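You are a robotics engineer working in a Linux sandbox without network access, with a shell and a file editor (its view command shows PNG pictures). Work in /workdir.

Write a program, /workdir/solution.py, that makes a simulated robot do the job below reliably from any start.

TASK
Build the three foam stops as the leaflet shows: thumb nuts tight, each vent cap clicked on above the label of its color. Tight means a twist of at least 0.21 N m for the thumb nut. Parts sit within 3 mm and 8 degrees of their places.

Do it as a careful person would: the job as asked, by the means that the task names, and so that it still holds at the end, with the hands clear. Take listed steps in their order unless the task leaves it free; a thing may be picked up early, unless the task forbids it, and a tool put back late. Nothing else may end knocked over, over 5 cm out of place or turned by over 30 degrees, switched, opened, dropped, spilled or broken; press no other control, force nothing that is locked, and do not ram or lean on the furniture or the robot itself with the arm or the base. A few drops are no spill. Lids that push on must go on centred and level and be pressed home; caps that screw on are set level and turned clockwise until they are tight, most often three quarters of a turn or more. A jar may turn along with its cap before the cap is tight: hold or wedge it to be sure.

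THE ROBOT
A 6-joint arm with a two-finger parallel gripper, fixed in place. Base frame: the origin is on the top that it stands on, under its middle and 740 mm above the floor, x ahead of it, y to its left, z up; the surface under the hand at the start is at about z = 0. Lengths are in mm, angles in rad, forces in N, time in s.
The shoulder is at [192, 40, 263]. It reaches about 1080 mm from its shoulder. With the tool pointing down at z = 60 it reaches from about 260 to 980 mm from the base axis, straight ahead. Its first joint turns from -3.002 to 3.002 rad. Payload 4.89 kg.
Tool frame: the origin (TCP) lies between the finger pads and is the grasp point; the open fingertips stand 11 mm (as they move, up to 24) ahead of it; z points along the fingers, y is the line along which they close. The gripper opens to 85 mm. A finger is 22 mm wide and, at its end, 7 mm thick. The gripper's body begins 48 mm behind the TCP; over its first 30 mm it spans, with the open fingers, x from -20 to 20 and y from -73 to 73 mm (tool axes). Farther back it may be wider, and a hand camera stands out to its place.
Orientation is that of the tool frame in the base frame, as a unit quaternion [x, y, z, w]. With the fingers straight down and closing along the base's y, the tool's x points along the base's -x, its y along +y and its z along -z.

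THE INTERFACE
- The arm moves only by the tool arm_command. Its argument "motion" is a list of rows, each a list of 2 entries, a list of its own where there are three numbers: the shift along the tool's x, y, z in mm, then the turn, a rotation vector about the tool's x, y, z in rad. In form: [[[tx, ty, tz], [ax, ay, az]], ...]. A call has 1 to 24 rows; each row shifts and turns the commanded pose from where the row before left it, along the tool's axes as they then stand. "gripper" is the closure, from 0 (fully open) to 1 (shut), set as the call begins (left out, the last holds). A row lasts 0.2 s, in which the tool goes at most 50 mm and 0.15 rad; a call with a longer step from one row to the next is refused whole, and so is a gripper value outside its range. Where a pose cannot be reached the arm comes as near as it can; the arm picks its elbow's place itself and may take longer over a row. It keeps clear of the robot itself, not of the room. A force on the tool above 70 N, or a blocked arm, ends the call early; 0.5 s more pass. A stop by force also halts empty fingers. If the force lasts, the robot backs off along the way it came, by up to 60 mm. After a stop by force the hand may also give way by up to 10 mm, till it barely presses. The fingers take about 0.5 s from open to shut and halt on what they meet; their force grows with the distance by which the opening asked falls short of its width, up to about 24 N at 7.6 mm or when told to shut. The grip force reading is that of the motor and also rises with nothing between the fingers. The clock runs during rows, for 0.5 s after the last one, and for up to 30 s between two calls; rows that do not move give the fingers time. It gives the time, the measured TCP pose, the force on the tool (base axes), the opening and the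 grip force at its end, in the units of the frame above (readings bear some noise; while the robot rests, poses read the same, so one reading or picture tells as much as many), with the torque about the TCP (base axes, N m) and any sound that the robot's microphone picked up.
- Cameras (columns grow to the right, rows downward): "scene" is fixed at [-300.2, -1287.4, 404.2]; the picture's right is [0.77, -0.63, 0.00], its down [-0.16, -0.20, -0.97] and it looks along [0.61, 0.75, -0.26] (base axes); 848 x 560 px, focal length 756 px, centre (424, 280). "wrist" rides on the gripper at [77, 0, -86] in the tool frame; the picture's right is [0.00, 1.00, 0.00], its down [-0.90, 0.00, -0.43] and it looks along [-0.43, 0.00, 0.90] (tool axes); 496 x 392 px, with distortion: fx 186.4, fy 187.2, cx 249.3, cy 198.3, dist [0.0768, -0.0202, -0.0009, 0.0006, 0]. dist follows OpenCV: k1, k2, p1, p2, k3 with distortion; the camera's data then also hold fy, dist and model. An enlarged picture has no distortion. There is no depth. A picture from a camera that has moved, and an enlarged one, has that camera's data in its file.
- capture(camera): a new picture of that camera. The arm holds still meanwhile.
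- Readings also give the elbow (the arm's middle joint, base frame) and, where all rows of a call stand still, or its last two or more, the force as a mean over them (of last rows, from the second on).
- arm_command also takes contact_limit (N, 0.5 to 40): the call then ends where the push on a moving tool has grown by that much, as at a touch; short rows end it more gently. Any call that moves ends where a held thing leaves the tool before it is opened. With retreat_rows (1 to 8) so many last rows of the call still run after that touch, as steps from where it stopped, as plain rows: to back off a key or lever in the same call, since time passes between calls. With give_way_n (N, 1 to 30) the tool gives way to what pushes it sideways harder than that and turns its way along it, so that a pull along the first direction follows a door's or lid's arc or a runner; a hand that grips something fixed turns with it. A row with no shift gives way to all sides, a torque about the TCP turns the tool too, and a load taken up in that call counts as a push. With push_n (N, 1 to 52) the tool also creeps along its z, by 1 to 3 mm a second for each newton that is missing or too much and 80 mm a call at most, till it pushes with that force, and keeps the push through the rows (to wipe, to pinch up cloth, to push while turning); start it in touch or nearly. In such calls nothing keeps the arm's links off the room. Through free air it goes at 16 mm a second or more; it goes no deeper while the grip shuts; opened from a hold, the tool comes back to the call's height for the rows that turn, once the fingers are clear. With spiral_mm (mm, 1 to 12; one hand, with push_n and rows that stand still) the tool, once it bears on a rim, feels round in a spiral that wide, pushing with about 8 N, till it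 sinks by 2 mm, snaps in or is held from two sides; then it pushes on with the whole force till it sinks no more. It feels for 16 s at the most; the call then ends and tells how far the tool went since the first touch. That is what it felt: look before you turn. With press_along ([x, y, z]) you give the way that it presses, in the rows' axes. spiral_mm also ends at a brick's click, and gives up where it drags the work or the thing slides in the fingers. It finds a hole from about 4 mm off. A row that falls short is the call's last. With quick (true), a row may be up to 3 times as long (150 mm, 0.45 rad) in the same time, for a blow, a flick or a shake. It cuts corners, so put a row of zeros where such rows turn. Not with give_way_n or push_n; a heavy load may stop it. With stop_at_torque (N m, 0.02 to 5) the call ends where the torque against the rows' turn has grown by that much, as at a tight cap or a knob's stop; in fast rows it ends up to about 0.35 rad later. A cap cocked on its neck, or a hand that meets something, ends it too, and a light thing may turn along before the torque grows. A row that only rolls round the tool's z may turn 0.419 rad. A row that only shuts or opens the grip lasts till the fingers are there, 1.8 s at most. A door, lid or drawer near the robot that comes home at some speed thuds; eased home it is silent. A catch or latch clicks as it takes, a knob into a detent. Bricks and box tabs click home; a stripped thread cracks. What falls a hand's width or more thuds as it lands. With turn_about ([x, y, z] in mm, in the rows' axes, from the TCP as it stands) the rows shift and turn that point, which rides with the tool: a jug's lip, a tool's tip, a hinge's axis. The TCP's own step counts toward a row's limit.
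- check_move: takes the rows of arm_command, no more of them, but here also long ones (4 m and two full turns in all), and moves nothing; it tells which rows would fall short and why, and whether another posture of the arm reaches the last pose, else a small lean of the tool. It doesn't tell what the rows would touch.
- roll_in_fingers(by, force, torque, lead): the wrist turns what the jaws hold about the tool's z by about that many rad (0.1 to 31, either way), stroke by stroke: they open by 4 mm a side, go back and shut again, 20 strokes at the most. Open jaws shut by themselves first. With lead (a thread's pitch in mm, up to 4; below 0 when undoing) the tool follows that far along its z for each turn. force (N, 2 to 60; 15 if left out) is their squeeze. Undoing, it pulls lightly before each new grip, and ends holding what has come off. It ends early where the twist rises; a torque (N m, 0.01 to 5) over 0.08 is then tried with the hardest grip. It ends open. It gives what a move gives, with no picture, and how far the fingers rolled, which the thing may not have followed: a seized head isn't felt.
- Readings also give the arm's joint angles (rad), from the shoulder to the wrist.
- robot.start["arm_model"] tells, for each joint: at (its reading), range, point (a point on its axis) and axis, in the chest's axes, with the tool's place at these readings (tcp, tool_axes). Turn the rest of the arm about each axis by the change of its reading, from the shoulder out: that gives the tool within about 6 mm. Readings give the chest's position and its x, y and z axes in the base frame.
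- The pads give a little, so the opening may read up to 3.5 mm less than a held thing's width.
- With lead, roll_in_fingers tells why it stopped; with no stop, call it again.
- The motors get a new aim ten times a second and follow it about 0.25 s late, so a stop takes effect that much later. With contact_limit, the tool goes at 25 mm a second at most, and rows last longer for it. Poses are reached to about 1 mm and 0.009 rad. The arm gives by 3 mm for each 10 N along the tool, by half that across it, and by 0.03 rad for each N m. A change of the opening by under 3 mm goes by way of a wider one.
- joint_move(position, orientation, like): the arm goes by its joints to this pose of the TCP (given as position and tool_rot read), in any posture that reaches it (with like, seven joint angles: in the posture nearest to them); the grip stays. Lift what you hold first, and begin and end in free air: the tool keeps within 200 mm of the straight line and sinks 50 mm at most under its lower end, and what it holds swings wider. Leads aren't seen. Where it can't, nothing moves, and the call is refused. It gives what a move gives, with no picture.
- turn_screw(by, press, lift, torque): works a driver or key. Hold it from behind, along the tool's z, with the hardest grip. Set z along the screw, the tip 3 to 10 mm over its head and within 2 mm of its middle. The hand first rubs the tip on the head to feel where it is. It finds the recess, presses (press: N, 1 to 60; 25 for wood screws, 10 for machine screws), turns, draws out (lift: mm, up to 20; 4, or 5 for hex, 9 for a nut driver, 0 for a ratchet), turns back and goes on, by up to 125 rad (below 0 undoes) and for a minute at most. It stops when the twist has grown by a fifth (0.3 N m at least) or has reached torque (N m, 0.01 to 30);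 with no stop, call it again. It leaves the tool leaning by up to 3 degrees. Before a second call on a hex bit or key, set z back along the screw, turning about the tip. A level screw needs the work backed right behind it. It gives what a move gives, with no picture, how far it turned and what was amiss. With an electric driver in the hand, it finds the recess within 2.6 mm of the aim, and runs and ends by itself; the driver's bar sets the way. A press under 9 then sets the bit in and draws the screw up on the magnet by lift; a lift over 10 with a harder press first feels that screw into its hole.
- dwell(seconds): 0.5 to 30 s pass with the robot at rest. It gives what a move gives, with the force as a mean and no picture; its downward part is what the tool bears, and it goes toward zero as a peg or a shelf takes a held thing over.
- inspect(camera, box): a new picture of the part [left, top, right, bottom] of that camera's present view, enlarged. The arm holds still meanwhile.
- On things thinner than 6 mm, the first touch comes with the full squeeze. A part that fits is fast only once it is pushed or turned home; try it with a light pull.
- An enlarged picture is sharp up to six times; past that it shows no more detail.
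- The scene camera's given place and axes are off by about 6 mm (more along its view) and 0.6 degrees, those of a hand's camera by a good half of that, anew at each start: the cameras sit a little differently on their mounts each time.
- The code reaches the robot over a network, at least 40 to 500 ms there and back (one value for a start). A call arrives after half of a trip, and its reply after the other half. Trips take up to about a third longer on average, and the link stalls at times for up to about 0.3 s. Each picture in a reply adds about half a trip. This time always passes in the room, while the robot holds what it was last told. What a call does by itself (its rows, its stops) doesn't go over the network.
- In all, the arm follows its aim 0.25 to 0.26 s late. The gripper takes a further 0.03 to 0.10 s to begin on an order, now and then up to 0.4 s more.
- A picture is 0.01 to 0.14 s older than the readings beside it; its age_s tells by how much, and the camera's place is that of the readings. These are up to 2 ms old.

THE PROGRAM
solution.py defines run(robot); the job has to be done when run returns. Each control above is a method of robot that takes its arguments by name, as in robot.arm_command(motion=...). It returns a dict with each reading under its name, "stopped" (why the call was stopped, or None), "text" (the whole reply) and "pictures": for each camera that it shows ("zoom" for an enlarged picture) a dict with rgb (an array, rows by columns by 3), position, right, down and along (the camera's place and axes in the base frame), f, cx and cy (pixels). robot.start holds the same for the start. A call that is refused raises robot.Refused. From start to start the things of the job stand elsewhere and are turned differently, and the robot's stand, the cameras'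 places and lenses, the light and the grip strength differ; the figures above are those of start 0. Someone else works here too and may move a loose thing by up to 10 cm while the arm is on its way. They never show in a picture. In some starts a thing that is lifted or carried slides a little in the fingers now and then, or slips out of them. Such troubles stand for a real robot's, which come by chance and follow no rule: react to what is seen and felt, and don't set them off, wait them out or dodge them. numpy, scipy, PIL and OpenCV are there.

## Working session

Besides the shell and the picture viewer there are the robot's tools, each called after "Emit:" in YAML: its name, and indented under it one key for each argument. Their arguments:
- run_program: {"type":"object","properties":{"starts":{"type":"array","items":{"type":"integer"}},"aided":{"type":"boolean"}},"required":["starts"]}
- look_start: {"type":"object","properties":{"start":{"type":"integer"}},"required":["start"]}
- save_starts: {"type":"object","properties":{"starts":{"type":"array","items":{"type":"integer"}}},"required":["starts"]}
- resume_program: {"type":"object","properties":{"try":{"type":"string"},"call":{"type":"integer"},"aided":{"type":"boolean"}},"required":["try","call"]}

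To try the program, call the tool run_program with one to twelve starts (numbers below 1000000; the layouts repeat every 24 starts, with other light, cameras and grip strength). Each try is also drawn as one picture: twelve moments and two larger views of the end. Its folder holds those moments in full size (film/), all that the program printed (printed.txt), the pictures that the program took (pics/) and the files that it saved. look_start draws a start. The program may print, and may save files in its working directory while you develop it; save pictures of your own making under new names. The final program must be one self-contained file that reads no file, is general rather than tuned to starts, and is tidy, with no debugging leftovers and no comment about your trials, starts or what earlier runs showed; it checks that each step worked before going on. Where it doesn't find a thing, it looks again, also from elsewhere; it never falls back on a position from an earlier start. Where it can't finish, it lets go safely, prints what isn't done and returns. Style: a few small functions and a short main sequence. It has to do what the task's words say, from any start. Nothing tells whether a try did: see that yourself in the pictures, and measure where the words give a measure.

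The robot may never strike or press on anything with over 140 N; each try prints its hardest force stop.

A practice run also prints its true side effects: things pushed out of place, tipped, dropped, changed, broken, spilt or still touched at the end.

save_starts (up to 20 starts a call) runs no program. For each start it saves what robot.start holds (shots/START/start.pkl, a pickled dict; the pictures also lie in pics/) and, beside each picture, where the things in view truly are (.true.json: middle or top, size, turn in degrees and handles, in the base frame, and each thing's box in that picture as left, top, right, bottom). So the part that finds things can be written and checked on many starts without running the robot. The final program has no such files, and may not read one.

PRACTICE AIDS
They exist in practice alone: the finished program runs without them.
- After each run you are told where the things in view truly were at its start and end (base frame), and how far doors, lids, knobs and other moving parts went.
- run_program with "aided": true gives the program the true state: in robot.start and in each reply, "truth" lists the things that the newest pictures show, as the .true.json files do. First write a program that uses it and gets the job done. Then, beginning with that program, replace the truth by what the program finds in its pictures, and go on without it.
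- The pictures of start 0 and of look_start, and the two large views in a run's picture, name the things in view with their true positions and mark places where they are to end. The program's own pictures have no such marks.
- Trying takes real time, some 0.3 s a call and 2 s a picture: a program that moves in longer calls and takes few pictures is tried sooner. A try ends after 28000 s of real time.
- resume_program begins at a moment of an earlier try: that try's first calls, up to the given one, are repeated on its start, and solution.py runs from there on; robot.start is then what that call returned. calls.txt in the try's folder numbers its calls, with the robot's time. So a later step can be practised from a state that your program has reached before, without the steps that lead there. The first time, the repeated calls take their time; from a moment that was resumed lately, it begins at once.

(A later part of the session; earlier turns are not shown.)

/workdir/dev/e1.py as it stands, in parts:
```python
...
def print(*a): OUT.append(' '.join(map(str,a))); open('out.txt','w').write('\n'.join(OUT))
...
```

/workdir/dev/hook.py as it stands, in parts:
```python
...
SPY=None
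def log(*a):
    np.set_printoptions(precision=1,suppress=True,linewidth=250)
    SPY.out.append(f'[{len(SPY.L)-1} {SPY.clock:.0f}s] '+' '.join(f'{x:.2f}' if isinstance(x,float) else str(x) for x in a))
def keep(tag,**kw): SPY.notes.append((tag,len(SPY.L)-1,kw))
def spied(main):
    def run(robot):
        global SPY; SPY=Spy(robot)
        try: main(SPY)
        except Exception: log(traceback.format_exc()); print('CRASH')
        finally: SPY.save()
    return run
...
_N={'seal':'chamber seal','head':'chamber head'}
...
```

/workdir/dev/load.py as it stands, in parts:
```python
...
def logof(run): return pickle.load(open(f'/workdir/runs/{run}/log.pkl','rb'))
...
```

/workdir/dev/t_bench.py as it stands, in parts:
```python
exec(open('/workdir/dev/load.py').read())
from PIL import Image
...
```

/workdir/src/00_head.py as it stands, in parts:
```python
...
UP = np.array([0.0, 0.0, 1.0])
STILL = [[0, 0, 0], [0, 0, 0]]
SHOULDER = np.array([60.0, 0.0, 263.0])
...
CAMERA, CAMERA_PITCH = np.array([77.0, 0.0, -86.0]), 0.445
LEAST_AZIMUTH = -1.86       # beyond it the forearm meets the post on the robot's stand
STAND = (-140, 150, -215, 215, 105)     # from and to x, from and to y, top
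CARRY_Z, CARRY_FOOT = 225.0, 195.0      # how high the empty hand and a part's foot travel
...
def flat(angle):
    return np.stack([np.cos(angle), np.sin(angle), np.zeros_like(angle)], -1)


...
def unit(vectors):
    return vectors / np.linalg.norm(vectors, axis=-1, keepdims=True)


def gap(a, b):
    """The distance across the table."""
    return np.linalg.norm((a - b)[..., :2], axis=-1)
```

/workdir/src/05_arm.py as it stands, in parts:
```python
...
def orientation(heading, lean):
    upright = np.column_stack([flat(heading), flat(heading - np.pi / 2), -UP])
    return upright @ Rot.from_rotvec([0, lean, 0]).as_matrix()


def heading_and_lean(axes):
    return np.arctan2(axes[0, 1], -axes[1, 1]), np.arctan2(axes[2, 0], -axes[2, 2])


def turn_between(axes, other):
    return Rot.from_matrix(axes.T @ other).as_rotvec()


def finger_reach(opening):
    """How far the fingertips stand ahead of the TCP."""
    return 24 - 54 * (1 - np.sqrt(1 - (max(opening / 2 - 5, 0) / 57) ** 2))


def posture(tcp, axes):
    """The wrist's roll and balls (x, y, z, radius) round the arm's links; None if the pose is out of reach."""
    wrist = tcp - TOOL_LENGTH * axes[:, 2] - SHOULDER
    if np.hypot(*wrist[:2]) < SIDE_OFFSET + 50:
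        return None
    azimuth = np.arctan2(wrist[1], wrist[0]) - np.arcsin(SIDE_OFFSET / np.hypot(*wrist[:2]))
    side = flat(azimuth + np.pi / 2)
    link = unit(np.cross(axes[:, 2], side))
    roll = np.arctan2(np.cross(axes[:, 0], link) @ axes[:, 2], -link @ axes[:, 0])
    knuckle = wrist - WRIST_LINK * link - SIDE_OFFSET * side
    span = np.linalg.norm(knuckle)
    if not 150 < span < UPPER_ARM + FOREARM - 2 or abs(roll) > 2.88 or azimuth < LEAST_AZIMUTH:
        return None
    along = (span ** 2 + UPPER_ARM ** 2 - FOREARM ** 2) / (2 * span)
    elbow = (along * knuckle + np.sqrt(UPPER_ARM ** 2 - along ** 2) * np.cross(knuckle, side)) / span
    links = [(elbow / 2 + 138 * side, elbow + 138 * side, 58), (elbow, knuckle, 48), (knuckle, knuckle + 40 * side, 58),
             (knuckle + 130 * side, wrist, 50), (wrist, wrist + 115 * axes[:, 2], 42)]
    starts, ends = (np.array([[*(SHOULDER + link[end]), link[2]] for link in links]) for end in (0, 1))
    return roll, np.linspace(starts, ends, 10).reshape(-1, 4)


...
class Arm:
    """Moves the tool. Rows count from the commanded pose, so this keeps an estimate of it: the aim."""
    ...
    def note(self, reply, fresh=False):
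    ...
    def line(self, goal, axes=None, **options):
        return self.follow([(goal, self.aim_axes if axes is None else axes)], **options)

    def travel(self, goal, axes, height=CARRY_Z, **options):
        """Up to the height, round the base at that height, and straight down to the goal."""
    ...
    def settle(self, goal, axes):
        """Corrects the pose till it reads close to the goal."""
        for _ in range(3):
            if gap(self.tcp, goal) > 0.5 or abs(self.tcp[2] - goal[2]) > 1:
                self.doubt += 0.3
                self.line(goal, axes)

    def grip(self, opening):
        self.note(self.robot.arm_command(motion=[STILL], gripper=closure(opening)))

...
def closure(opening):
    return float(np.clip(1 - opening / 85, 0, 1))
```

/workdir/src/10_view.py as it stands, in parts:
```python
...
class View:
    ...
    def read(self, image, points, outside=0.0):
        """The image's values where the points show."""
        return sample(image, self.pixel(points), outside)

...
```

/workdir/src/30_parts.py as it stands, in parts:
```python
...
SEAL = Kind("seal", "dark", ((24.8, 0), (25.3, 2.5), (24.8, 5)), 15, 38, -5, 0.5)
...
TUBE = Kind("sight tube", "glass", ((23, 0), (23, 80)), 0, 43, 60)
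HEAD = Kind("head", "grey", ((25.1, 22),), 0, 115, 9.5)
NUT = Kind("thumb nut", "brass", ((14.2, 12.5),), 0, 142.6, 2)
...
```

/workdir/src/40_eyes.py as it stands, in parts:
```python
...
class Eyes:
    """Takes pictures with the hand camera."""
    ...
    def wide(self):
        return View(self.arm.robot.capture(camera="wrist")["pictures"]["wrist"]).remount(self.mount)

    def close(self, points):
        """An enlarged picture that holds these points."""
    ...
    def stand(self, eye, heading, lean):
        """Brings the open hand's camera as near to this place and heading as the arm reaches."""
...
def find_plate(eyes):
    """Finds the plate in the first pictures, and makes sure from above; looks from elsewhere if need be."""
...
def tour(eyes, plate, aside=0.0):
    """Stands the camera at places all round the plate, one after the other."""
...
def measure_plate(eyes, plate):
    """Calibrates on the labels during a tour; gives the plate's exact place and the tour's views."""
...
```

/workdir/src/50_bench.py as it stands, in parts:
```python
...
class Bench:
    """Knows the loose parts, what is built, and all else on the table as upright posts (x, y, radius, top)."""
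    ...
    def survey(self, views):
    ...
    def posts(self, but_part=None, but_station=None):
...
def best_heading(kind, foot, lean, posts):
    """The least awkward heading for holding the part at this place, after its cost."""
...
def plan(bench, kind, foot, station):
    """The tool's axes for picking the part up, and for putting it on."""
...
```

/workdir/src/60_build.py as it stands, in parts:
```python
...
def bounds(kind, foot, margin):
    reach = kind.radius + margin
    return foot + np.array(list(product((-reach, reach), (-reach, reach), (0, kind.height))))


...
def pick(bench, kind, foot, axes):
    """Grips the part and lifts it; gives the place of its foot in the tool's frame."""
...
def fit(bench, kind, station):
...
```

```bash
cd /workdir && cat src/50_bench.py src/60_build.py; cat dev/build.sh dev/hook.py dev/trace.py dev/load.py dev/dig.sh
```

```text
# ---------------------------------------------------------------- what stands where

class Bench:
    """Knows the loose parts, what is built, and all else on the table as upright posts (x, y, radius, top)."""

    def __init__(self, eyes, plate, views):
        self.eyes, self.plate = eyes, plate
        self.built = [[], [], []]
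        self.mistaken = []
        self.survey(views)

    def steps(self):
        """The parts in the leaflet's order, with their stations."""
        rounds = [[kind] * 3 for kind in (SEAL, FLOAT, TUBE, HEAD, NUT)] + [[CAPS[colour] for colour in self.plate.colours]]
        return [(kind, station) for kinds in rounds for station, kind in enumerate(kinds)]

    def missing(self):
        return [(kind, station) for kind, station in self.steps() if kind not in self.built[station]]

    def survey(self, views):
        along, across = np.mgrid[-640:641:4, -320:481:4]
        ground = self.plate.point(along[..., None], across[..., None])
        plate = (abs(along) < 160) & (across > -20) & (across < 98)
        shown = [view.shows(ground) for view in views]
        bare, wood = (sum(seen & (view.read(view.shades[shade], ground) > 0.5) for view, seen in zip(views, shown))
                      for shade in ("table", "wood"))
        table = cv2.fillConvexPoly(np.zeros(bare.shape, np.uint8), cv2.convexHull(np.argwhere(bare.T)), 1) > 0
        self.loose = []
        for kind in (TUBE, FLOAT, HEAD, SEAL, *CAPS.values(), NUT):
            self.add_parts(views, kind, ground[table & ~plate] + kind.rest * UP)
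        covered = table & ~plate & (bare == 0)
        for kind, foot in self.loose:
            covered &= (gap(ground, foot) > kind.radius + 14) | (kind == SEAL)
        depth = 4 * ndimage.distance_transform_edt(ndimage.binary_opening(covered, np.ones((3, 3))))
        patches, count = ndimage.label(depth)
        rail = (patches > 0) & (ndimage.mean(wood / np.maximum(sum(shown), 1), patches, range(count + 1))[patches] > 0.3)
        tops = np.select([plate, rail, depth > 0], [LABEL_Z, SEAL.rest * (depth > 20), np.minimum(50 + 1.4 * depth, 240)])
        chosen = (tops > 0) & (~ndimage.binary_erosion(tops > 0) | (along % 16 + across % 16 == 0))
        x1, x2, y1, y2, top = STAND
        self.fixed = np.vstack([np.column_stack([ground[chosen][:, :2], np.full(chosen.sum(), 2), tops[chosen]]),
                                [[x, y, 15, top] for x in np.linspace(x1, x2 - 15, 12) for y in np.linspace(y1 + 15, y2 - 15, 24)]])

    def add_parts(self, views, kind, feet):
        wanted = sum(other == kind for other, _ in self.missing())
        for score, foot in spot_parts(views, kind, feet) if wanted else []:
            taken = any(gap(foot, place) < kind.radius + other.radius - 6 for other, place in self.loose)
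            mistaken = any(other == kind and gap(foot, place) < 6 for other, place in self.mistaken)
            if wanted and score > 0.55 and not taken and not mistaken:
                self.loose.append((kind, foot))
                wanted -= 1

    def posts(self, but_part=None, but_station=None):
        posts = [[*foot[:2], kind.radius, foot[2] + kind.height] for kind, foot in self.loose if foot is not but_part]
        for station, kinds in enumerate(self.built):
            if station != but_station:
                rod = self.plate.rod(station)
                shapes = [(5, ROD_TOP), (19, 50), (28, 38)] + [(kind.radius, kind.seat + kind.height) for kind in kinds]
                posts += [[*rod[:2], radius, top] for radius, top in shapes]
                posts += [[*(rod + 40 * flat(self.plate.yaw + turn))[:2], 12, 28] for turn in (1.1, 2.05)]
        return np.vstack([self.fixed, *posts])


# ---------------------------------------------------------------- choosing how to hold a part

def clearance(points, radii, posts):
    across = cdist(points[:, :2], posts[:, :2]) - posts[:, 2]
    above = points[:, 2:] - posts[:, 3]
    distance = np.maximum(np.maximum(across, above), 0.7 * (across + above))
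    return (distance.min(1, initial=100) - radii).min()


def held_foot(kind, lean):
    """Where the part's foot is to be in the tool's frame: by the lower corner of the fingertips."""
    beside_corner = 11 * max(1 - lean / 0.85, 0) * np.cos(lean)
    return np.array([-11, 0, finger_reach(2 * kind.radius)]) + np.array([beside_corner, 0, -kind.tips]) @ orientation(0.0, lean)


def shortfall(kind, lean):
    """How far over its seat a part must be let go, lest the hand meet the rod's tip."""
    points = (hand_points(2 * kind.radius) - held_foot(kind, lean)) @ orientation(0.0, lean).T
    over_rod = points[gap(points, 0) < 7.5]
    return max(ROD_TOP + 2 - kind.seat - over_rod[:, 2].min(initial=ROD_TOP), 0)


def best_heading(kind, foot, lean, posts):
    """The least awkward heading for holding the part at this place, after its cost."""
    hand = hand_points(2 * kind.radius + GAPE) + [0, 0, 2]
    near = posts[gap(posts[:, :3], foot) - posts[:, 2] < 90 + 1.2 * np.maximum(posts[:, 3] - foot[2] - 10, 0).clip(0, 130)]
    tall = posts[posts[:, 3] > foot[2] + 20]
    choices = [(np.inf, 0.0)]
    for heading in np.radians(np.arange(0, 360, 7.5)):
        axes = orientation(heading, lean)
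        tcp = foot - axes @ held_foot(kind, lean)
        low, high = posture(tcp, axes), posture(tcp + (CARRY_FOOT - foot[2]) * UP, axes)
        if low and high:
            roll, balls = low
            by_hand = clearance(tcp + hand @ axes.T, 0, near)
            by_links = min(clearance(balls[:, :3], balls[:, 3], tall), (balls[:, 2] - balls[:, 3]).min())
            choices.append((abs(roll) / 3 + max(12 - by_hand, 0) ** 2 / 6 + max(30 - by_links, 0) ** 2 / 20, heading))
    return min(choices)


def plan(bench, kind, foot, station):
    """The tool's axes for picking the part up, and for putting it on."""
    here, there = bench.posts(but_part=foot), bench.posts(but_part=foot, but_station=station)
    seat = bench.plate.rod(station) + kind.seat * UP
    choices = [(np.inf, None, None)]
    for lean in sorted((0.0, 0.15, 0.3, 0.4, 0.5, 0.6, 0.7, 0.8), key=lambda lean: abs(lean - kind.lean)):
        cost = 10 * abs(lean - kind.lean) + shortfall(kind, lean) * (1.0 if kind == SEAL else 0.1)
        if cost < choices[0][0]:
            (pick_cost, pick), (put_cost, put) = best_heading(kind, foot, lean, here), best_heading(kind, seat, lean, there)
            choices.append((cost + pick_cost + put_cost, orientation(pick, lean), orientation(put, lean)))
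            choices.sort(key=lambda choice: choice[0])
    return choices[0]


# ---------------------------------------------------------------- building

class Setback(Exception):
    """A step went wrong in a way that another go may mend."""


def bounds(kind, foot, margin):
    reach = kind.radius + margin
    return foot + np.array(list(product((-reach, reach), (-reach, reach), (0, kind.height))))


def holds(arm, kind):
    return -4 < arm.opening - 2 * kind.radius < 2


def pick(bench, kind, foot, axes):
    """Grips the part and lifts it; gives the place of its foot in the tool's frame."""
    arm, held = bench.eyes.arm, held_foot(kind, heading_and_lean(axes)[1])
    hover = (kind.height - kind.tips + 40) * UP
    if not arm.travel(foot - axes @ held + hover, axes, gripper=closure(2 * kind.radius + GAPE)):
        raise Setback(f"the hand did not get over the {kind.name}")
    exact, share = fit_part(bench.eyes.close(bounds(kind, foot, 12)), kind, foot)
    if share < 0.6:
        bench.mistaken.append((kind, foot))
        raise Setback(f"the {kind.name} is not where it was")
    goal = exact - axes @ held
    arm.line(goal + hover - 25 * UP, axes)
    if not arm.line(goal, axes, contact_limit=6):
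        raise Setback(f"the fingers met something by the {kind.name}")
    arm.settle(goal, axes)
    arm.grip(0)
    if not holds(arm, kind):
        raise Setback(f"the fingers missed the {kind.name}")
    held = (exact - arm.tcp) @ axes * [1, 0, 1]
    bench.loose = [(other, place) for other, place in bench.loose if place is not foot]
    return held


def lower(arm, goal, axes):
    """Goes down to the goal or to a firm touch; gives by how much it fell short."""
    arm.line(goal, axes, contact_limit=12)
    return arm.tcp[2] - goal[2]


def put(bench, kind, station, axes, held):
    """Carries the held part to its rod and lowers it onto its seat."""
    arm, rod = bench.eyes.arm, bench.plate.rod(station)

    def at(z):
        return rod + z * UP - axes @ held

    if not arm.travel(at(ROD_TOP + 6), axes, height=at(CARRY_FOOT)[2]) or not holds(arm, kind):
        raise Setback(f"the {kind.name} slipped out of the fingers")
    arm.settle(at(ROD_TOP + 6), axes)
    bench.eyes.close(bounds(kind, rod + ROD_TOP * UP, 12))
    depth = max(kind.seat + shortfall(kind, heading_and_lean(axes)[1]), SPIGOT_TOP + 4 if kind in (SEAL, TUBE) else 0)
    if lower(arm, at(depth + 3), axes) > 4:
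        arm.push(10, spiral_mm=4)
        lower(arm, np.r_[arm.tcp[:2], at(depth)[2]], axes)
    if kind in (SEAL, TUBE):
        arm.settle(at(depth), axes)
    lower(arm, np.r_[arm.aim[:2], at(kind.seat + shortfall(kind, heading_and_lean(axes)[1]) - 2)[2]], axes)
    if kind in CAPS.values():
        arm.push(15)
    arm.grip(2 * kind.radius + 12)
    arm.line(arm.aim + 25 * UP, axes)
    bench.eyes.close(bounds(kind, rod + kind.seat * UP, 12))
    bench.built[station].append(kind)


def tighten(bench, station):
    arm, rod = bench.eyes.arm, bench.plate.rod(station)
    axes = orientation(best_heading(NUT, rod + NUT.seat * UP, 0.0, bench.posts(but_station=station))[1], 0.0)
    goal = rod + (NUT.seat + 1) * UP - axes @ held_foot(NUT, 0.0)
    arm.travel(goal + 30 * UP, axes, gripper=closure(2 * NUT.radius + 12))
    arm.line(goal, axes, contact_limit=8)
    arm.settle(goal, axes)
    for _ in range(6):
        arm.note(arm.robot.roll_in_fingers(by=25, lead=1.0, torque=0.3), fresh=True)
        if "torque asked for" in arm.reply["text"]:
            return


def fit(bench, kind, station):
    places = sorted((foot for other, foot in bench.loose if other == kind), key=lambda foot: gap(foot, SHOULDER))
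    if not places:
        raise Setback(f"no {kind.name} was found")
    _, pick_axes, put_axes = plan(bench, kind, places[0], station)
    if pick_axes is None:
        raise Unfinished(f"a {kind.name} lies out of reach")
    put(bench, kind, station, put_axes, pick(bench, kind, places[0], pick_axes))
    if kind == NUT:
        tighten(bench, station)


def run(robot):
    eyes = Eyes(Arm(robot))
    bench = Bench(eyes, *measure_plate(eyes, find_plate(eyes)))
    for kind, station in bench.steps():
        for attempt in range(3):
            try:
                fit(bench, kind, station)
                break
            except Setback as setback:
                print(setback)
                eyes.arm.grip(eyes.arm.opening + 12)
                bench.survey(list(tour(eyes, bench.plate, 0.15 * attempt)))
    eyes.arm.line(eyes.arm.aim + 100 * UP)
#!/bin/bash
cd /workdir
if [ -z "$1" ]; then cat src/*.py > solution.py; else (cat src/*.py dev/hook.py; echo "$2"; cat $1) > solution.py; fi
python -c "exec(open('/workdir/solution.py').read())" && wc -l solution.py

import pickle, time, traceback
_PLAIN=('stops so far','mean force','clock','position','tool_rot','ft_force','wrist_torque','opening','grasp_force','joint','elbow','chest','picture','zoom','wrist:','scene:','truth')
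class Spy:
    """dev: logs every call"""
    def __init__(s,robot): s.r=robot; s.start=robot.start; s.Refused=robot.Refused; s.L=[('start',{},robot.start)]; s.out=[]; s.clock=0; s.truth=[]; s.notes=[]
    def __getattr__(s,name):
        def call(**kw):
            r=getattr(s.r,name)(**kw); s.L.append((name,kw,r)); s.clock=r.get('clock',s.clock) or s.clock
            s.truth=r.get('truth') or s.truth
            if name not in ('capture','inspect'):
                odd=[l[:150] for l in r['text'].splitlines() if not l.startswith(_PLAIN)]
                if odd: log('   !',name,'|'.join(odd),np.array(r.get('ft_force',0)))
            return r
        return call
    def save(s):
        pickle.dump(s.L,open('log.pkl','wb')); pickle.dump(s.notes,open('notes.pkl','wb')); open('out.txt','w').write('\n'.join(s.out)+'\n')
SPY=None
def log(*a):
    np.set_printoptions(precision=1,suppress=True,linewidth=250)
    SPY.out.append(f'[{len(SPY.L)-1} {SPY.clock:.0f}s] '+' '.join(f'{x:.2f}' if isinstance(x,float) else str(x) for x in a))
def keep(tag,**kw): SPY.notes.append((tag,len(SPY.L)-1,kw))
def spied(main):
    def run(robot):
        global SPY; SPY=Spy(robot)
        try: main(SPY)
        except Exception: log(traceback.format_exc()); print('CRASH')
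        finally: SPY.save()
    return run
def after(owner,name,fn):
    ns=globals() if owner is None else None
    old=ns[name] if ns else getattr(owner,name)
    def new(*a,**k):
        try: r=old(*a,**k)
        except Exception as e:
            if type(e).__name__ in ('Setback','Unfinished') and not hasattr(e,'logged'): e.logged=1; log('   SETBACK',name,e)
            raise
        fn(r,*a,**k); return r
    if ns: ns[name]=new
    else: setattr(owner,name,new)
_N={'seal':'chamber seal','head':'chamber head'}
def true_near(kind,foot):
    c=[t for t in SPY.truth if t['name']==_N.get(kind.name,kind.name)]
    if not c: return '-'
    t=min(c,key=lambda t:np.linalg.norm(np.array(t['centre'])-foot-kind.height/2*UP))
    d=np.array(t['centre'])-foot-kind.height/2*UP
    return f"true-est {np.round(d,1)} tilt {t['tilt']}" if np.linalg.norm(d)<130 else '-'
after(None,'calibrate',lambda r,*a:(log('plate',r[0].middle,np.degrees(r[0].yaw),r[1],r[2]),keep('cal',middle=r[0].middle,yaw=r[0].yaw,colours=r[0].colours,mount=r[1])))
after(Bench,'survey',lambda r,b,v:log('survey',len(v),'views',len(b.loose),'of',len(b.missing())))
after(None,'plan',lambda r,b,k,f,s:log('==',k.name,s,f,'cost',float(r[0]),*[np.degrees(heading_and_lean(a)).round() for a in r[1:] if a is not None]))
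after(None,'fit_part',lambda r,v,k,f:(log('   fit',r[0]-f,float(r[1]),true_near(k,r[0])),keep('fit',kind=k.name,foot=f)))
after(None,'pick',lambda r,b,k,f,a:(log('   held',r-held_foot(k,heading_and_lean(a)[1]),'opening',b.eyes.arm.opening),keep('pick',kind=k.name,held=r)))
after(None,'lower',lambda r,arm,g,a:log('   lower short',float(r),'off',(arm.tcp-g)[:2],np.array(arm.reply['ft_force'])))
after(Arm,'push',lambda r,arm,*a,**k:log('   push',a,k,arm.tcp))
after(None,'put',lambda r,b,k,s,a,h:(log('   put',true_near(k,b.plate.rod(s)+k.seat*UP)),keep('put',kind=k.name,station=s)))
_close=Eyes.close
def _c(self,points):
    v=_close(self,points); keep('close',tcp=self.arm.tcp,axes=self.arm.axes,opening=self.arm.opening); return v
Eyes.close=_c
_tighten=tighten
def tighten(bench,station):
    if station in TIGHTEN: _tighten(bench,station); log('   tightened, foot z',float(bench.eyes.arm.tcp[2]))
run=spied(run)
import glob,pickle,json,sys,time
for f in sorted(glob.glob('/workdir/src/*.py')): exec(compile(open(f).read(),f,'exec'))
np.set_printoptions(precision=1,suppress=True,linewidth=220)
def truth(s):
    T={}
    for f in glob.glob(f'/workdir/shots/{s}/pics/*.true.json'):
        for t in json.load(open(f))['things']: T[(t['name'],tuple(t['centre']))]=t
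    return list(T.values())
def logof(run): return pickle.load(open(f'/workdir/runs/{run}/log.pkl','rb'))
KN={'chamber seal':SEAL,'float':FLOAT,'sight tube':TUBE,'chamber head':HEAD,'thumb nut':NUT,**{k.name:k for k in CAPS.values()}}
def tourdata(s,run=None):
    L=logof(run or f'008_start{s}'); m,y,c,mount=pickle.load(open(f'/workdir/dev/cal_{s}.pkl','rb'))
    W=[View(r['pictures']['wrist']).remount(mount) for n,k,r in L if n=='capture'][1:]
    return L,Plate(m,y,c),mount,W
KINDS={k.name:k for k in KN.values()}
def notes(run): return pickle.load(open(f'/workdir/runs/{run}/notes.pkl','rb'))
def calof(run):
    c=[k for t,i,k in notes(run) if t=='cal'][-1]; return Plate(c['middle'],c['yaw'],c['colours']),c['mount']
def tname(k): return {'seal':'chamber seal','head':'chamber head'}.get(k.name,k.name)
#!/bin/bash
# digest of a run's trace
grep -e SETBACK -e survey -e '!' -e Trace -e Error -e NOTE /workdir/runs/$1/out.txt | grep -v -e 'arm_command mean force: [^|]*$' -e 'changed by as much' -e 'heard: snap' -e 'roll_in_fingers' -e 'joints allow' -e '! arm_command \(mean[^|]*|\)\?stops so far' | sed 's/out of reach, approached as far as the arm can: row [0-9]* //; s/mean force: [^|]*|//; s/; the commanded pose.*//; s/arm_command //; s/  */ /g' | cut -c1-150
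```

View /workdir/start0/pics/000_scene.png

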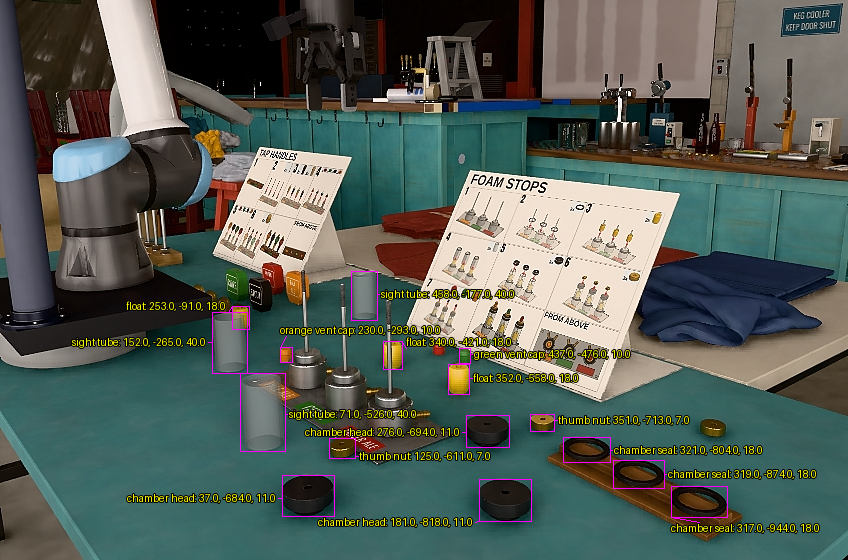

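```bash
cd /workdir && ls runs/009_start1 runs/009_start1/pics | head -30; ls runs/009_start1/film; cat shots/0/pics/000_scene.true.json | head -c 2500; nproc; free -g
```

```text
runs/009_start1:
calls.txt
film
film.png
log.pkl
notes.pkl
out.txt
pics
printed.txt
solution.py

runs/009_start1/pics:
000_scene.json
000_scene.png
000_wrist.json
000_wrist.png
003_wrist.json
003_wrist.png
006_wrist.json
006_wrist.png
007_zoom.json
007_zoom.png
009_wrist.json
009_wrist.png
010_zoom.json
010_zoom.png
013_wrist.json
013_wrist.png
014_zoom.json
014_zoom.png
00_0s.png
01_27s.png
02_83s.png
03_110s.png
04_142s.png
05_223s.png
06_299s.png
07_428s.png
08_533s.png
09_670s.png
10_1003s.png
11_1099s.png
{"time_s": 0.0, "things": [{"name": "chamber seal", "centre": [321.0, -804.0, 18.0], "size": [51.0, 51.0, 5.0], "yaw": -92.0, "tilt": 0, "foot_top_z": [15.0, 20.0], "box": [563, 437, 610, 462]}, {"name": "float", "centre": [352.0, -558.0, 18.0], "size": [28.0, 27.0, 36.0], "yaw": -156.0, "tilt": 0, "foot_top_z": [0.0, 36.0], "box": [448, 364, 469, 394]}, {"name": "sight tube", "centre": [71.0, -526.0, 40.0], "size": [46.0, 46.0, 80.0], "yaw": 137.0, "tilt": 0, "foot_top_z": [0.0, 80.0], "box": [240, 373, 285, 451]}, {"name": "chamber head", "centre": [37.0, -684.0, 11.0], "size": [51.0, 51.0, 22.0], "yaw": -155.0, "tilt": 0, "foot_top_z": [0.0, 22.0], "box": [282, 475, 334, 516]}, {"name": "chamber seal", "centre": [319.0, -874.0, 18.0], "size": [51.0, 51.0, 5.0], "yaw": -92.0, "tilt": 0, "foot_top_z": [15.0, 20.0], "box": [613, 460, 664, 488]}, {"name": "float", "centre": [340.0, -421.0, 18.0], "size": [28.0, 27.0, 36.0], "yaw": -112.0, "tilt": 0, "foot_top_z": [0.0, 36.0], "box": [383, 341, 402, 369]}, {"name": "sight tube", "centre": [152.0, -265.0, 40.0], "size": [46.0, 46.0, 80.0],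 "yaw": -145.0, "tilt": 0, "foot_top_z": [0.0, 80.0], "box": [212, 312, 247, 373]}, {"name": "chamber head", "centre": [181.0, -818.0, 11.0], "size": [51.0, 51.0, 22.0], "yaw": 111.0, "tilt": 0, "foot_top_z": [0.0, 22.0], "box": [479, 479, 531, 521]}, {"name": "chamber seal", "centre": [317.0, -944.0, 18.0], "size": [51.0, 51.0, 5.0], "yaw": -92.0, "tilt": 0, "foot_top_z": [15.0, 20.0], "box": [671, 486, 727, 517]}, {"name": "float", "centre": [253.0, -91.0, 18.0], "size": [28.0, 27.0, 36.0], "yaw": 5.0, "tilt": 0, "foot_top_z": [0.0, 36.0], "box": [232, 306, 249, 329]}, {"name": "sight tube", "centre": [458.0, -177.0, 40.0], "size": [46.0, 46.0, 80.0], "yaw": -85.0, "tilt": 0, "foot_top_z": [0.0, 80.0], "box": [351, 271, 377, 320]}, {"name": "chamber head", "centre": [276.0, -694.0, 11.0], "size": [51.0, 51.0, 22.0], "yaw": -177.0, "tilt": 0, "foot_top_z": [0.0, 22.0], "box": [466, 415, 509, 447]}, {"name": "thumb nut", "centre": [351.0, -713.0, 7.0], "size": [29.0, 29.0, 13.0], "yaw": -94.0, "tilt": 0, "foot_top_z": [0.0, 13.0], "box": [530, 414, 554, 431]}, {"name": "orange vent cap", "centre": [230.0, -293.0, 10.0], "size": [18.0, 18.0, 19.0], "yaw": 151.0, "tilt": 0, "foot_top_z": [0.0, 19.0], "box": [280, 347, 292, 362]}, {"name": "thumb nut", "centre": [125.0, -611.0, 7.0], "size": [29.0, 29.0, 13.0], "yaw": -95.0, "tilt": 3, "foot_top_z": [0.0, 14.0], "box": [329, 432
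               total        used        free      shared  buff/cache   available
Mem:               3           0           3           0           0           3
Swap:              0           0           0
```

```bash
cd /workdir && cat > dev/t2.py <<'EOF'
exec(open('/workdir/dev/load.py').read())
L=logof('009_start1')
for i,(n,k,r) in enumerate(L):
    if 'left the tool' in r['text']:
        print(i,n,len(k['motion']),'rows',L[i-1][2].get('clock'),r['clock'],L[i-1][2].get('position'),r['position'])
        print(r['text'][:500].replace('\n',' | '))
        seen=set()
        for n2,k2,r2 in L[i:i+30]:
            for t in r2.get('truth') or []:
                if t['tilt']>5 or (t['name']=='chamber seal' and t['centre'][2]<10):
                    key=(t['name'],tuple(t['centre']))
                    if key not in seen: seen.add(key); print('   ',{a:b for a,b in t.items() if a!='box'})
print(L[0][2].keys()); print(L[0][2]['arm_model'])
EOF
python dev/t2.py; cat runs/009_start1/printed.txt | tail -5
```

```text
74 arm_command 24 rows 146.9 151.7 [371.1, -882.8, 31.9] [352.7, -718.6, 213.5]
clock: 151.7 | position: [352.7, -718.6, 213.5] | tool_rot: [0.951, 0.181, 0.246, -0.045] | ft_force: [0.7, -0.9, -0.1] | wrist_torque: [0.0, 0.02, 0.02] | opening: 0.0 | grasp_force: 34.8 | joint angles: [-1.506, 0.784, 0.0, 1.103, 1.723, 1.091, 1.218] | elbow: [83.8, -297.7, 566.6] | joints allow a turn about the tool's z of: [1.745, -4.189] | chest position: [0.0, -0.1, 263.0] | chest axes: [[1.0, 0.0, 0.0], [0.0, 1.0, 0.0], [0.0, 0.0, 1.0]] | heard: thud | stopped in row 21: the held thing left the tool; the commande
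    {'name': 'chamber seal', 'centre': [213.0, -751.0, 3.0], 'size': [51.0, 51.0, 5.0], 'yaw': -19.0, 'tilt': 0, 'foot_top_z': [0.0, 5.0]}
237 arm_command 18 rows 493.3 495.6 [412.8, -497.6, 29.1] [382.3, -489.6, 224.7]
clock: 495.6 | position: [382.3, -489.6, 224.7] | tool_rot: [0.269, 0.963, -0.001, -0.002] | ft_force: [0.6, -0.2, 0.4] | wrist_torque: [0.02, 0.03, 0.01] | opening: 0.0 | grasp_force: 31.6 | joint angles: [-1.218, 0.321, 0.0, 1.784, 2.103, 1.574, -0.674] | elbow: [112.6, -124.5, 663.6] | joints allow a turn about the tool's z of: [3.665, -2.269] | chest position: [-0.1, 0.0, 263.0] | chest axes: [[1.0, -0.0001, 0.0], [0.0001, 1.0, 0.0], [0.0, 0.0, 1.0]] | heard: thud | stopped in row 8: the held thing left the tool; the
    {'name': 'chamber head', 'centre': [428.0, -363.0, 11.0], 'size': [51.0, 51.0, 22.0], 'yaw': -156.0, 'tilt': 180, 'foot_top_z': [0.0, 22.0]}
    {'name': 'chamber seal', 'centre': [213.0, -751.0, 3.0], 'size': [51.0, 51.0, 5.0], 'yaw': -19.0, 'tilt': 0, 'foot_top_z': [0.0, 5.0]}
dict_keys(['stopped', 'text', 'clock', 'position', 'tool_rot', 'ft_force', 'wrist_torque', 'opening', 'grasp_force', 'joint angles', 'elbow', 'chest position', 'chest axes', 'truth', 'pictures', 'arm_model'])
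{'at': [-1.42593, 0.21171, 0.0, 1.53519, 1.74707, 1.5708, -1.42593], 'range': [[-2.96706, 2.96706], [-1.65806, 1.95477], [0.0, 0.0], [0.03491, 2.86234], [-1.15192, 4.76475], [-2.96706, 2.96706], [-3.05433, 3.05433]], 'point': [[60.0, 0.0, 0.0], [196.6, 19.9, 0.0], [196.6, 19.9, 0.0], [79.8, -87.3, 415.6], [135.5, -469.2, 346.9], [261.2, -450.9, 346.9], [275.6, -549.9, 246.9]], 'axis': [[0.0, 0.0, 1.0], [0.9895, 0.1444, 0.0], [0.0, 0.0, 0.0], [0.9895, 0.1444, 0.0], [-0.9895, -0.1444, 0.0], [-0.1444, 0.9895, -0.0001], [0.0001, -0.0001, -1.0]], 'slides': [False, False, False, False, False, False, False], 'tcp': [275.7, -549.9, 104.8], 'tool_axes': [[-1.0, 0.0, -0.0001], [0.0, 1.0, -0.0001], [0.0001, -0.0001, -1.0]]}
no head was found
no head was found
no head was found
the red vent cap slipped out of the fingers
CRASH
```

```bash
cd /workdir && python - <<'EOF'
import re
p='src/00_head.py'; s=open(p).read()
s=s.replace('''LEAST_AZIMUTH = -1.86       # beyond it the forearm meets the post on the robot's stand
''','''HAND_CORNERS = np.array([[101, 0, -120], [101, 0, -84], [0, 70, -70], [0, -70, -70], [0, 45, 15], [0, -45, 15], [-57, 0, -110]])
POLE = np.array([-90.0, -185.0, 0.0])   # stands on the robot's stand
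''')
open(p,'w').write(s)
p='src/05_arm.py'; s=open(p).read()
s=s.replace(''' or abs(roll) > 2.88 or azimuth < LEAST_AZIMUTH:''',''' or abs(roll) > 2.88 or azimuth < -2:''')
s=s.replace('''    return roll, np.linspace(starts, ends, 10).reshape(-1, 4)
''','''    balls = np.linspace(starts, ends, 10).reshape(-1, 4)
    upper_arm = SHOULDER + 138 * side + np.linspace(0, elbow, 15)
    if gap(balls[:, :3], POLE).min() < 65 or cdist(tcp + HAND_CORNERS @ axes.T, upper_arm).min() < 105:
        return None
    return roll, balls
''')
open(p,'w').write(s)
EOF
cat > dev/expA.py <<'EOF'
def tq(arm): return float((np.array(arm.reply['wrist_torque']) @ arm.axes[:,2]))
def roll(arm, angle, step=0.4, lead=0.0, wait=0, **o):
    n=int(abs(angle)/step-1e-6)+1
    rows=[STILL]*wait+[[[0,0,lead*angle/n/2/np.pi],[0,0,angle/n]]]*n
    arm.note(arm.robot.arm_command(motion=rows,**o),fresh=True)
    log('   roll',float(angle),'j',arm.reply['joint angles'][-1],'tq',tq(arm),'F',np.array(arm.reply['ft_force']),'tcp',arm.tcp,'open',arm.opening)
def tighten(bench,station):
    arm, rod = bench.eyes.arm, bench.plate.rod(station)
    axes = orientation(best_heading(NUT, rod + NUT.seat * UP, 0.0, bench.posts(but_station=station))[1], 0.0)
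    goal = rod + (141.5-finger_reach(2*NUT.radius))*UP
    arm.travel(goal + 30 * UP, axes, gripper=closure(2 * NUT.radius + 12))
    arm.line(goal, axes, contact_limit=8)
    for k in range(14):
        roll(arm,-2.6-arm.reply['joint angles'][-1],wait=3,gripper=closure(2*NUT.radius+10))
        axes=orientation(heading_and_lean(arm.axes)[0],0.0)
        log('    off',arm.tcp-goal,np.degrees(turn_between(arm.axes,axes)))
        arm.line(goal,axes); arm.settle(goal,axes)
        arm.grip(0); log('   gripped',arm.opening,tq(arm),np.array(arm.reply['ft_force']))
        roll(arm,5.2,step=STEP,lead=1.0,stop_at_torque=0.1)
        if arm.halted: break
    arm.note(arm.robot.dwell(seconds=1)); log('   rest',tq(arm))
    for rep in range(2):
        arm.grip(2*NUT.radius+10)
        bench.eyes.close(bounds(NUT,rod+137*UP,12)); log([t for t in SPY.truth if t['name']=='thumb nut'])
        roll(arm,-arm.reply['joint angles'][-1]); axes=orientation(heading_and_lean(arm.axes)[0],0.0); arm.line(goal,axes); arm.settle(goal,axes); arm.grip(0)
        if rep==0:
            roll(arm,1.0,step=0.05,stop_at_torque=0.3)
        else:
            for k in range(14): roll(arm,0.03 if k<10 else 0.2)
    arm.grip(2*NUT.radius+10); bench.eyes.close(bounds(NUT,rod+137*UP,12)); log([t for t in SPY.truth if t['name']=='thumb nut'])
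def probe_moves(arm,seed):
    rng=np.random.default_rng(seed); out=[]
    for az0,rad0 in ((-1.3,480),(0.9,450),(-0.2,450)):
        arm.travel(SHOULDER+rad0*flat(az0)-20*UP,orientation(az0+np.pi-0.3,0.0),gripper=0.0)
        for k in range(130):
            az=az0+rng.uniform(-0.7,0.6); tcp=(SHOULDER+rng.uniform(150,480 if az0!=-1.3 else 800)*flat(az))*[1,1,0]+rng.uniform(20,400)*UP
            axes=orientation(az+np.pi+rng.uniform(-2.3,2.0),rng.uniform(-0.6,1.0))
            r=arm.robot.r.check_move(motion=[[((tcp-arm.aim)@arm.aim_axes).tolist(),turn_between(arm.aim_axes,axes).tolist()]])
            out.append((arm.aim,arm.aim_axes,tcp,axes,r))
    pickle.dump(out,open('moves.pkl','wb'))
def look_at(bench,centre,tag):
    eyes=bench.eyes; out=unit((centre-SHOULDER)*[1,1,0]); b=np.arctan2(out[1],out[0])
    for turn,lean,back in ((np.pi,0.0,70),(np.pi/2,0.35,150),(-np.pi/2,0.35,150),(0,0.35,150)):
        if eyes.stand(centre*[1,1,0]+back*flat(b+turn)+(300 if back<100 else 290)*UP,b+turn,lean):
            eyes.close(centre+np.array(list(product((-50,50),(-50,50),(-10,30))))); keep('fallen',name=tag,centre=centre)
def drops(bench,seed):
    rng=np.random.default_rng(seed); arm=bench.eyes.arm; gone=[]; known=[]
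    steps=bench.steps(); order=[steps[i] for j in range(3) for i in (6+j,3+j,9+j,12+j,15+j,j)]
    for n,(kind,station) in enumerate(order):
        try:
            places=[f for k,f in bench.loose if k==kind]
            if not places: continue
            _,a,b=plan(bench,kind,places[0],station)
            if a is None: continue
            held=pick(bench,kind,places[0],a)
            arm.line(arm.aim*[1,1,0]+(CARRY_FOOT-(a@held)[2])*UP)
            way=(bench.plate.rod(station)-arm.aim)*[1,1,0]; d=np.linalg.norm(way); way/=d
            n1=max(1,int(rng.uniform(0.0,0.5)*d/45)); row=[(arm.aim_axes.T@way*rng.uniform(15,45)).tolist(),[0,0,0]]
            arm.note(arm.robot.arm_command(motion=[row]*n1),fresh=True)
            arm.note(arm.robot.arm_command(motion=[row]*4,gripper=closure(2*kind.radius+rng.uniform(2,20))),fresh=True)
            at=arm.tcp; arm.note(arm.robot.dwell(seconds=3))
            name=_N.get(kind.name,kind.name); hit=None
            def new():
                for t in SPY.truth:
                    c=np.array(t['centre'])
                    if t['name']==name and all(gap(c,f)>6 for k,f in bench.loose if k==kind) and all(gap(c,g)>6 for g in gone): return t
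            bench.eyes.stand(at*[1,1,0]+450*UP,heading_and_lean(arm.axes)[0],0.0); bench.eyes.wide(); hit=new()
            if not hit: arm.robot.capture(camera='scene'); hit=new()
            if not hit:
                for v in tour(bench.eyes,bench.plate):
                    hit=new()
                    if hit: break
            log('DROP',name,'from',at,hit and {k:v for k,v in hit.items() if k in('centre','tilt','yaw')},hit and float(gap(np.array(hit['centre']),at)))
            if hit:
                c=np.array(hit['centre']); gone.append(c); bench.fixed=np.vstack([bench.fixed,[*c[:2],max(kind.radius,kind.height/2),hit['foot_top_z'][1]]])
                if c[2]>-5: look_at(bench,c,name)
        except Setback as e: arm.grip(arm.opening+12); bench.loose=[(k,f) for k,f in bench.loose if f is not places[0]]
        if n%6==5: keep('tour0'); list(tour(bench.eyes,bench.plate)); keep('tour1')
def main(robot):
    global STEP
    key=int(abs(robot.start['position'][0]*10)); log('key',key)
    eyes = Eyes(Arm(robot))
    bench = Bench(eyes, *measure_plate(eyes, find_plate(eyes)))
    p=np.array(robot.start['position'])
    mode=min(MODES,key=lambda m:np.linalg.norm(p-MODES[m]))
    if np.linalg.norm(p-MODES[mode])<2:
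        STEP=0.4 if mode=='A0' else 0.25
        for kind in (SEAL,TUBE,HEAD,NUT):
            for attempt in range(3):
                try: fit(bench,kind,0); break
                except Setback: eyes.arm.grip(eyes.arm.opening+12); bench.survey(list(tour(eyes,bench.plate,0.15*attempt)))
        probe_moves(eyes.arm,key)
    else: drops(bench,key)
run=spied(main)
EOF
python - <<'EOF'
import pickle
print({f'A{s}':pickle.load(open(f'/workdir/shots/{s}/start.pkl','rb'))['position'] for s in (0,2,3,4,5,8)})
EOF
head -n -4 dev/trace.py > dev/tr0.py; tail -3 dev/tr0.py
```

```text
{'A0': [302.0, -335.8, 387.9], 'A2': [423.5, -321.0, 350.3], 'A3': [478.8, -224.2, 400.0], 'A4': [371.2, -393.1, 406.9], 'A5': [539.8, -273.6, 349.1], 'A8': [449.6, -432.5, 393.5]}
def _c(self,points):
    v=_close(self,points); keep('close',tcp=self.arm.tcp,axes=self.arm.axes,opening=self.arm.opening); return v
Eyes.close=_c
```

```bash
cd /workdir && cat dev/tr0.py dev/expA.py > /tmp/e.py && dev/build.sh /tmp/e.py "MODES={'A0': np.array([302.0, -335.8, 387.9]), 'A2': np.array([423.5, -321.0, 350.3])}"
```

```text
897 solution.py
```

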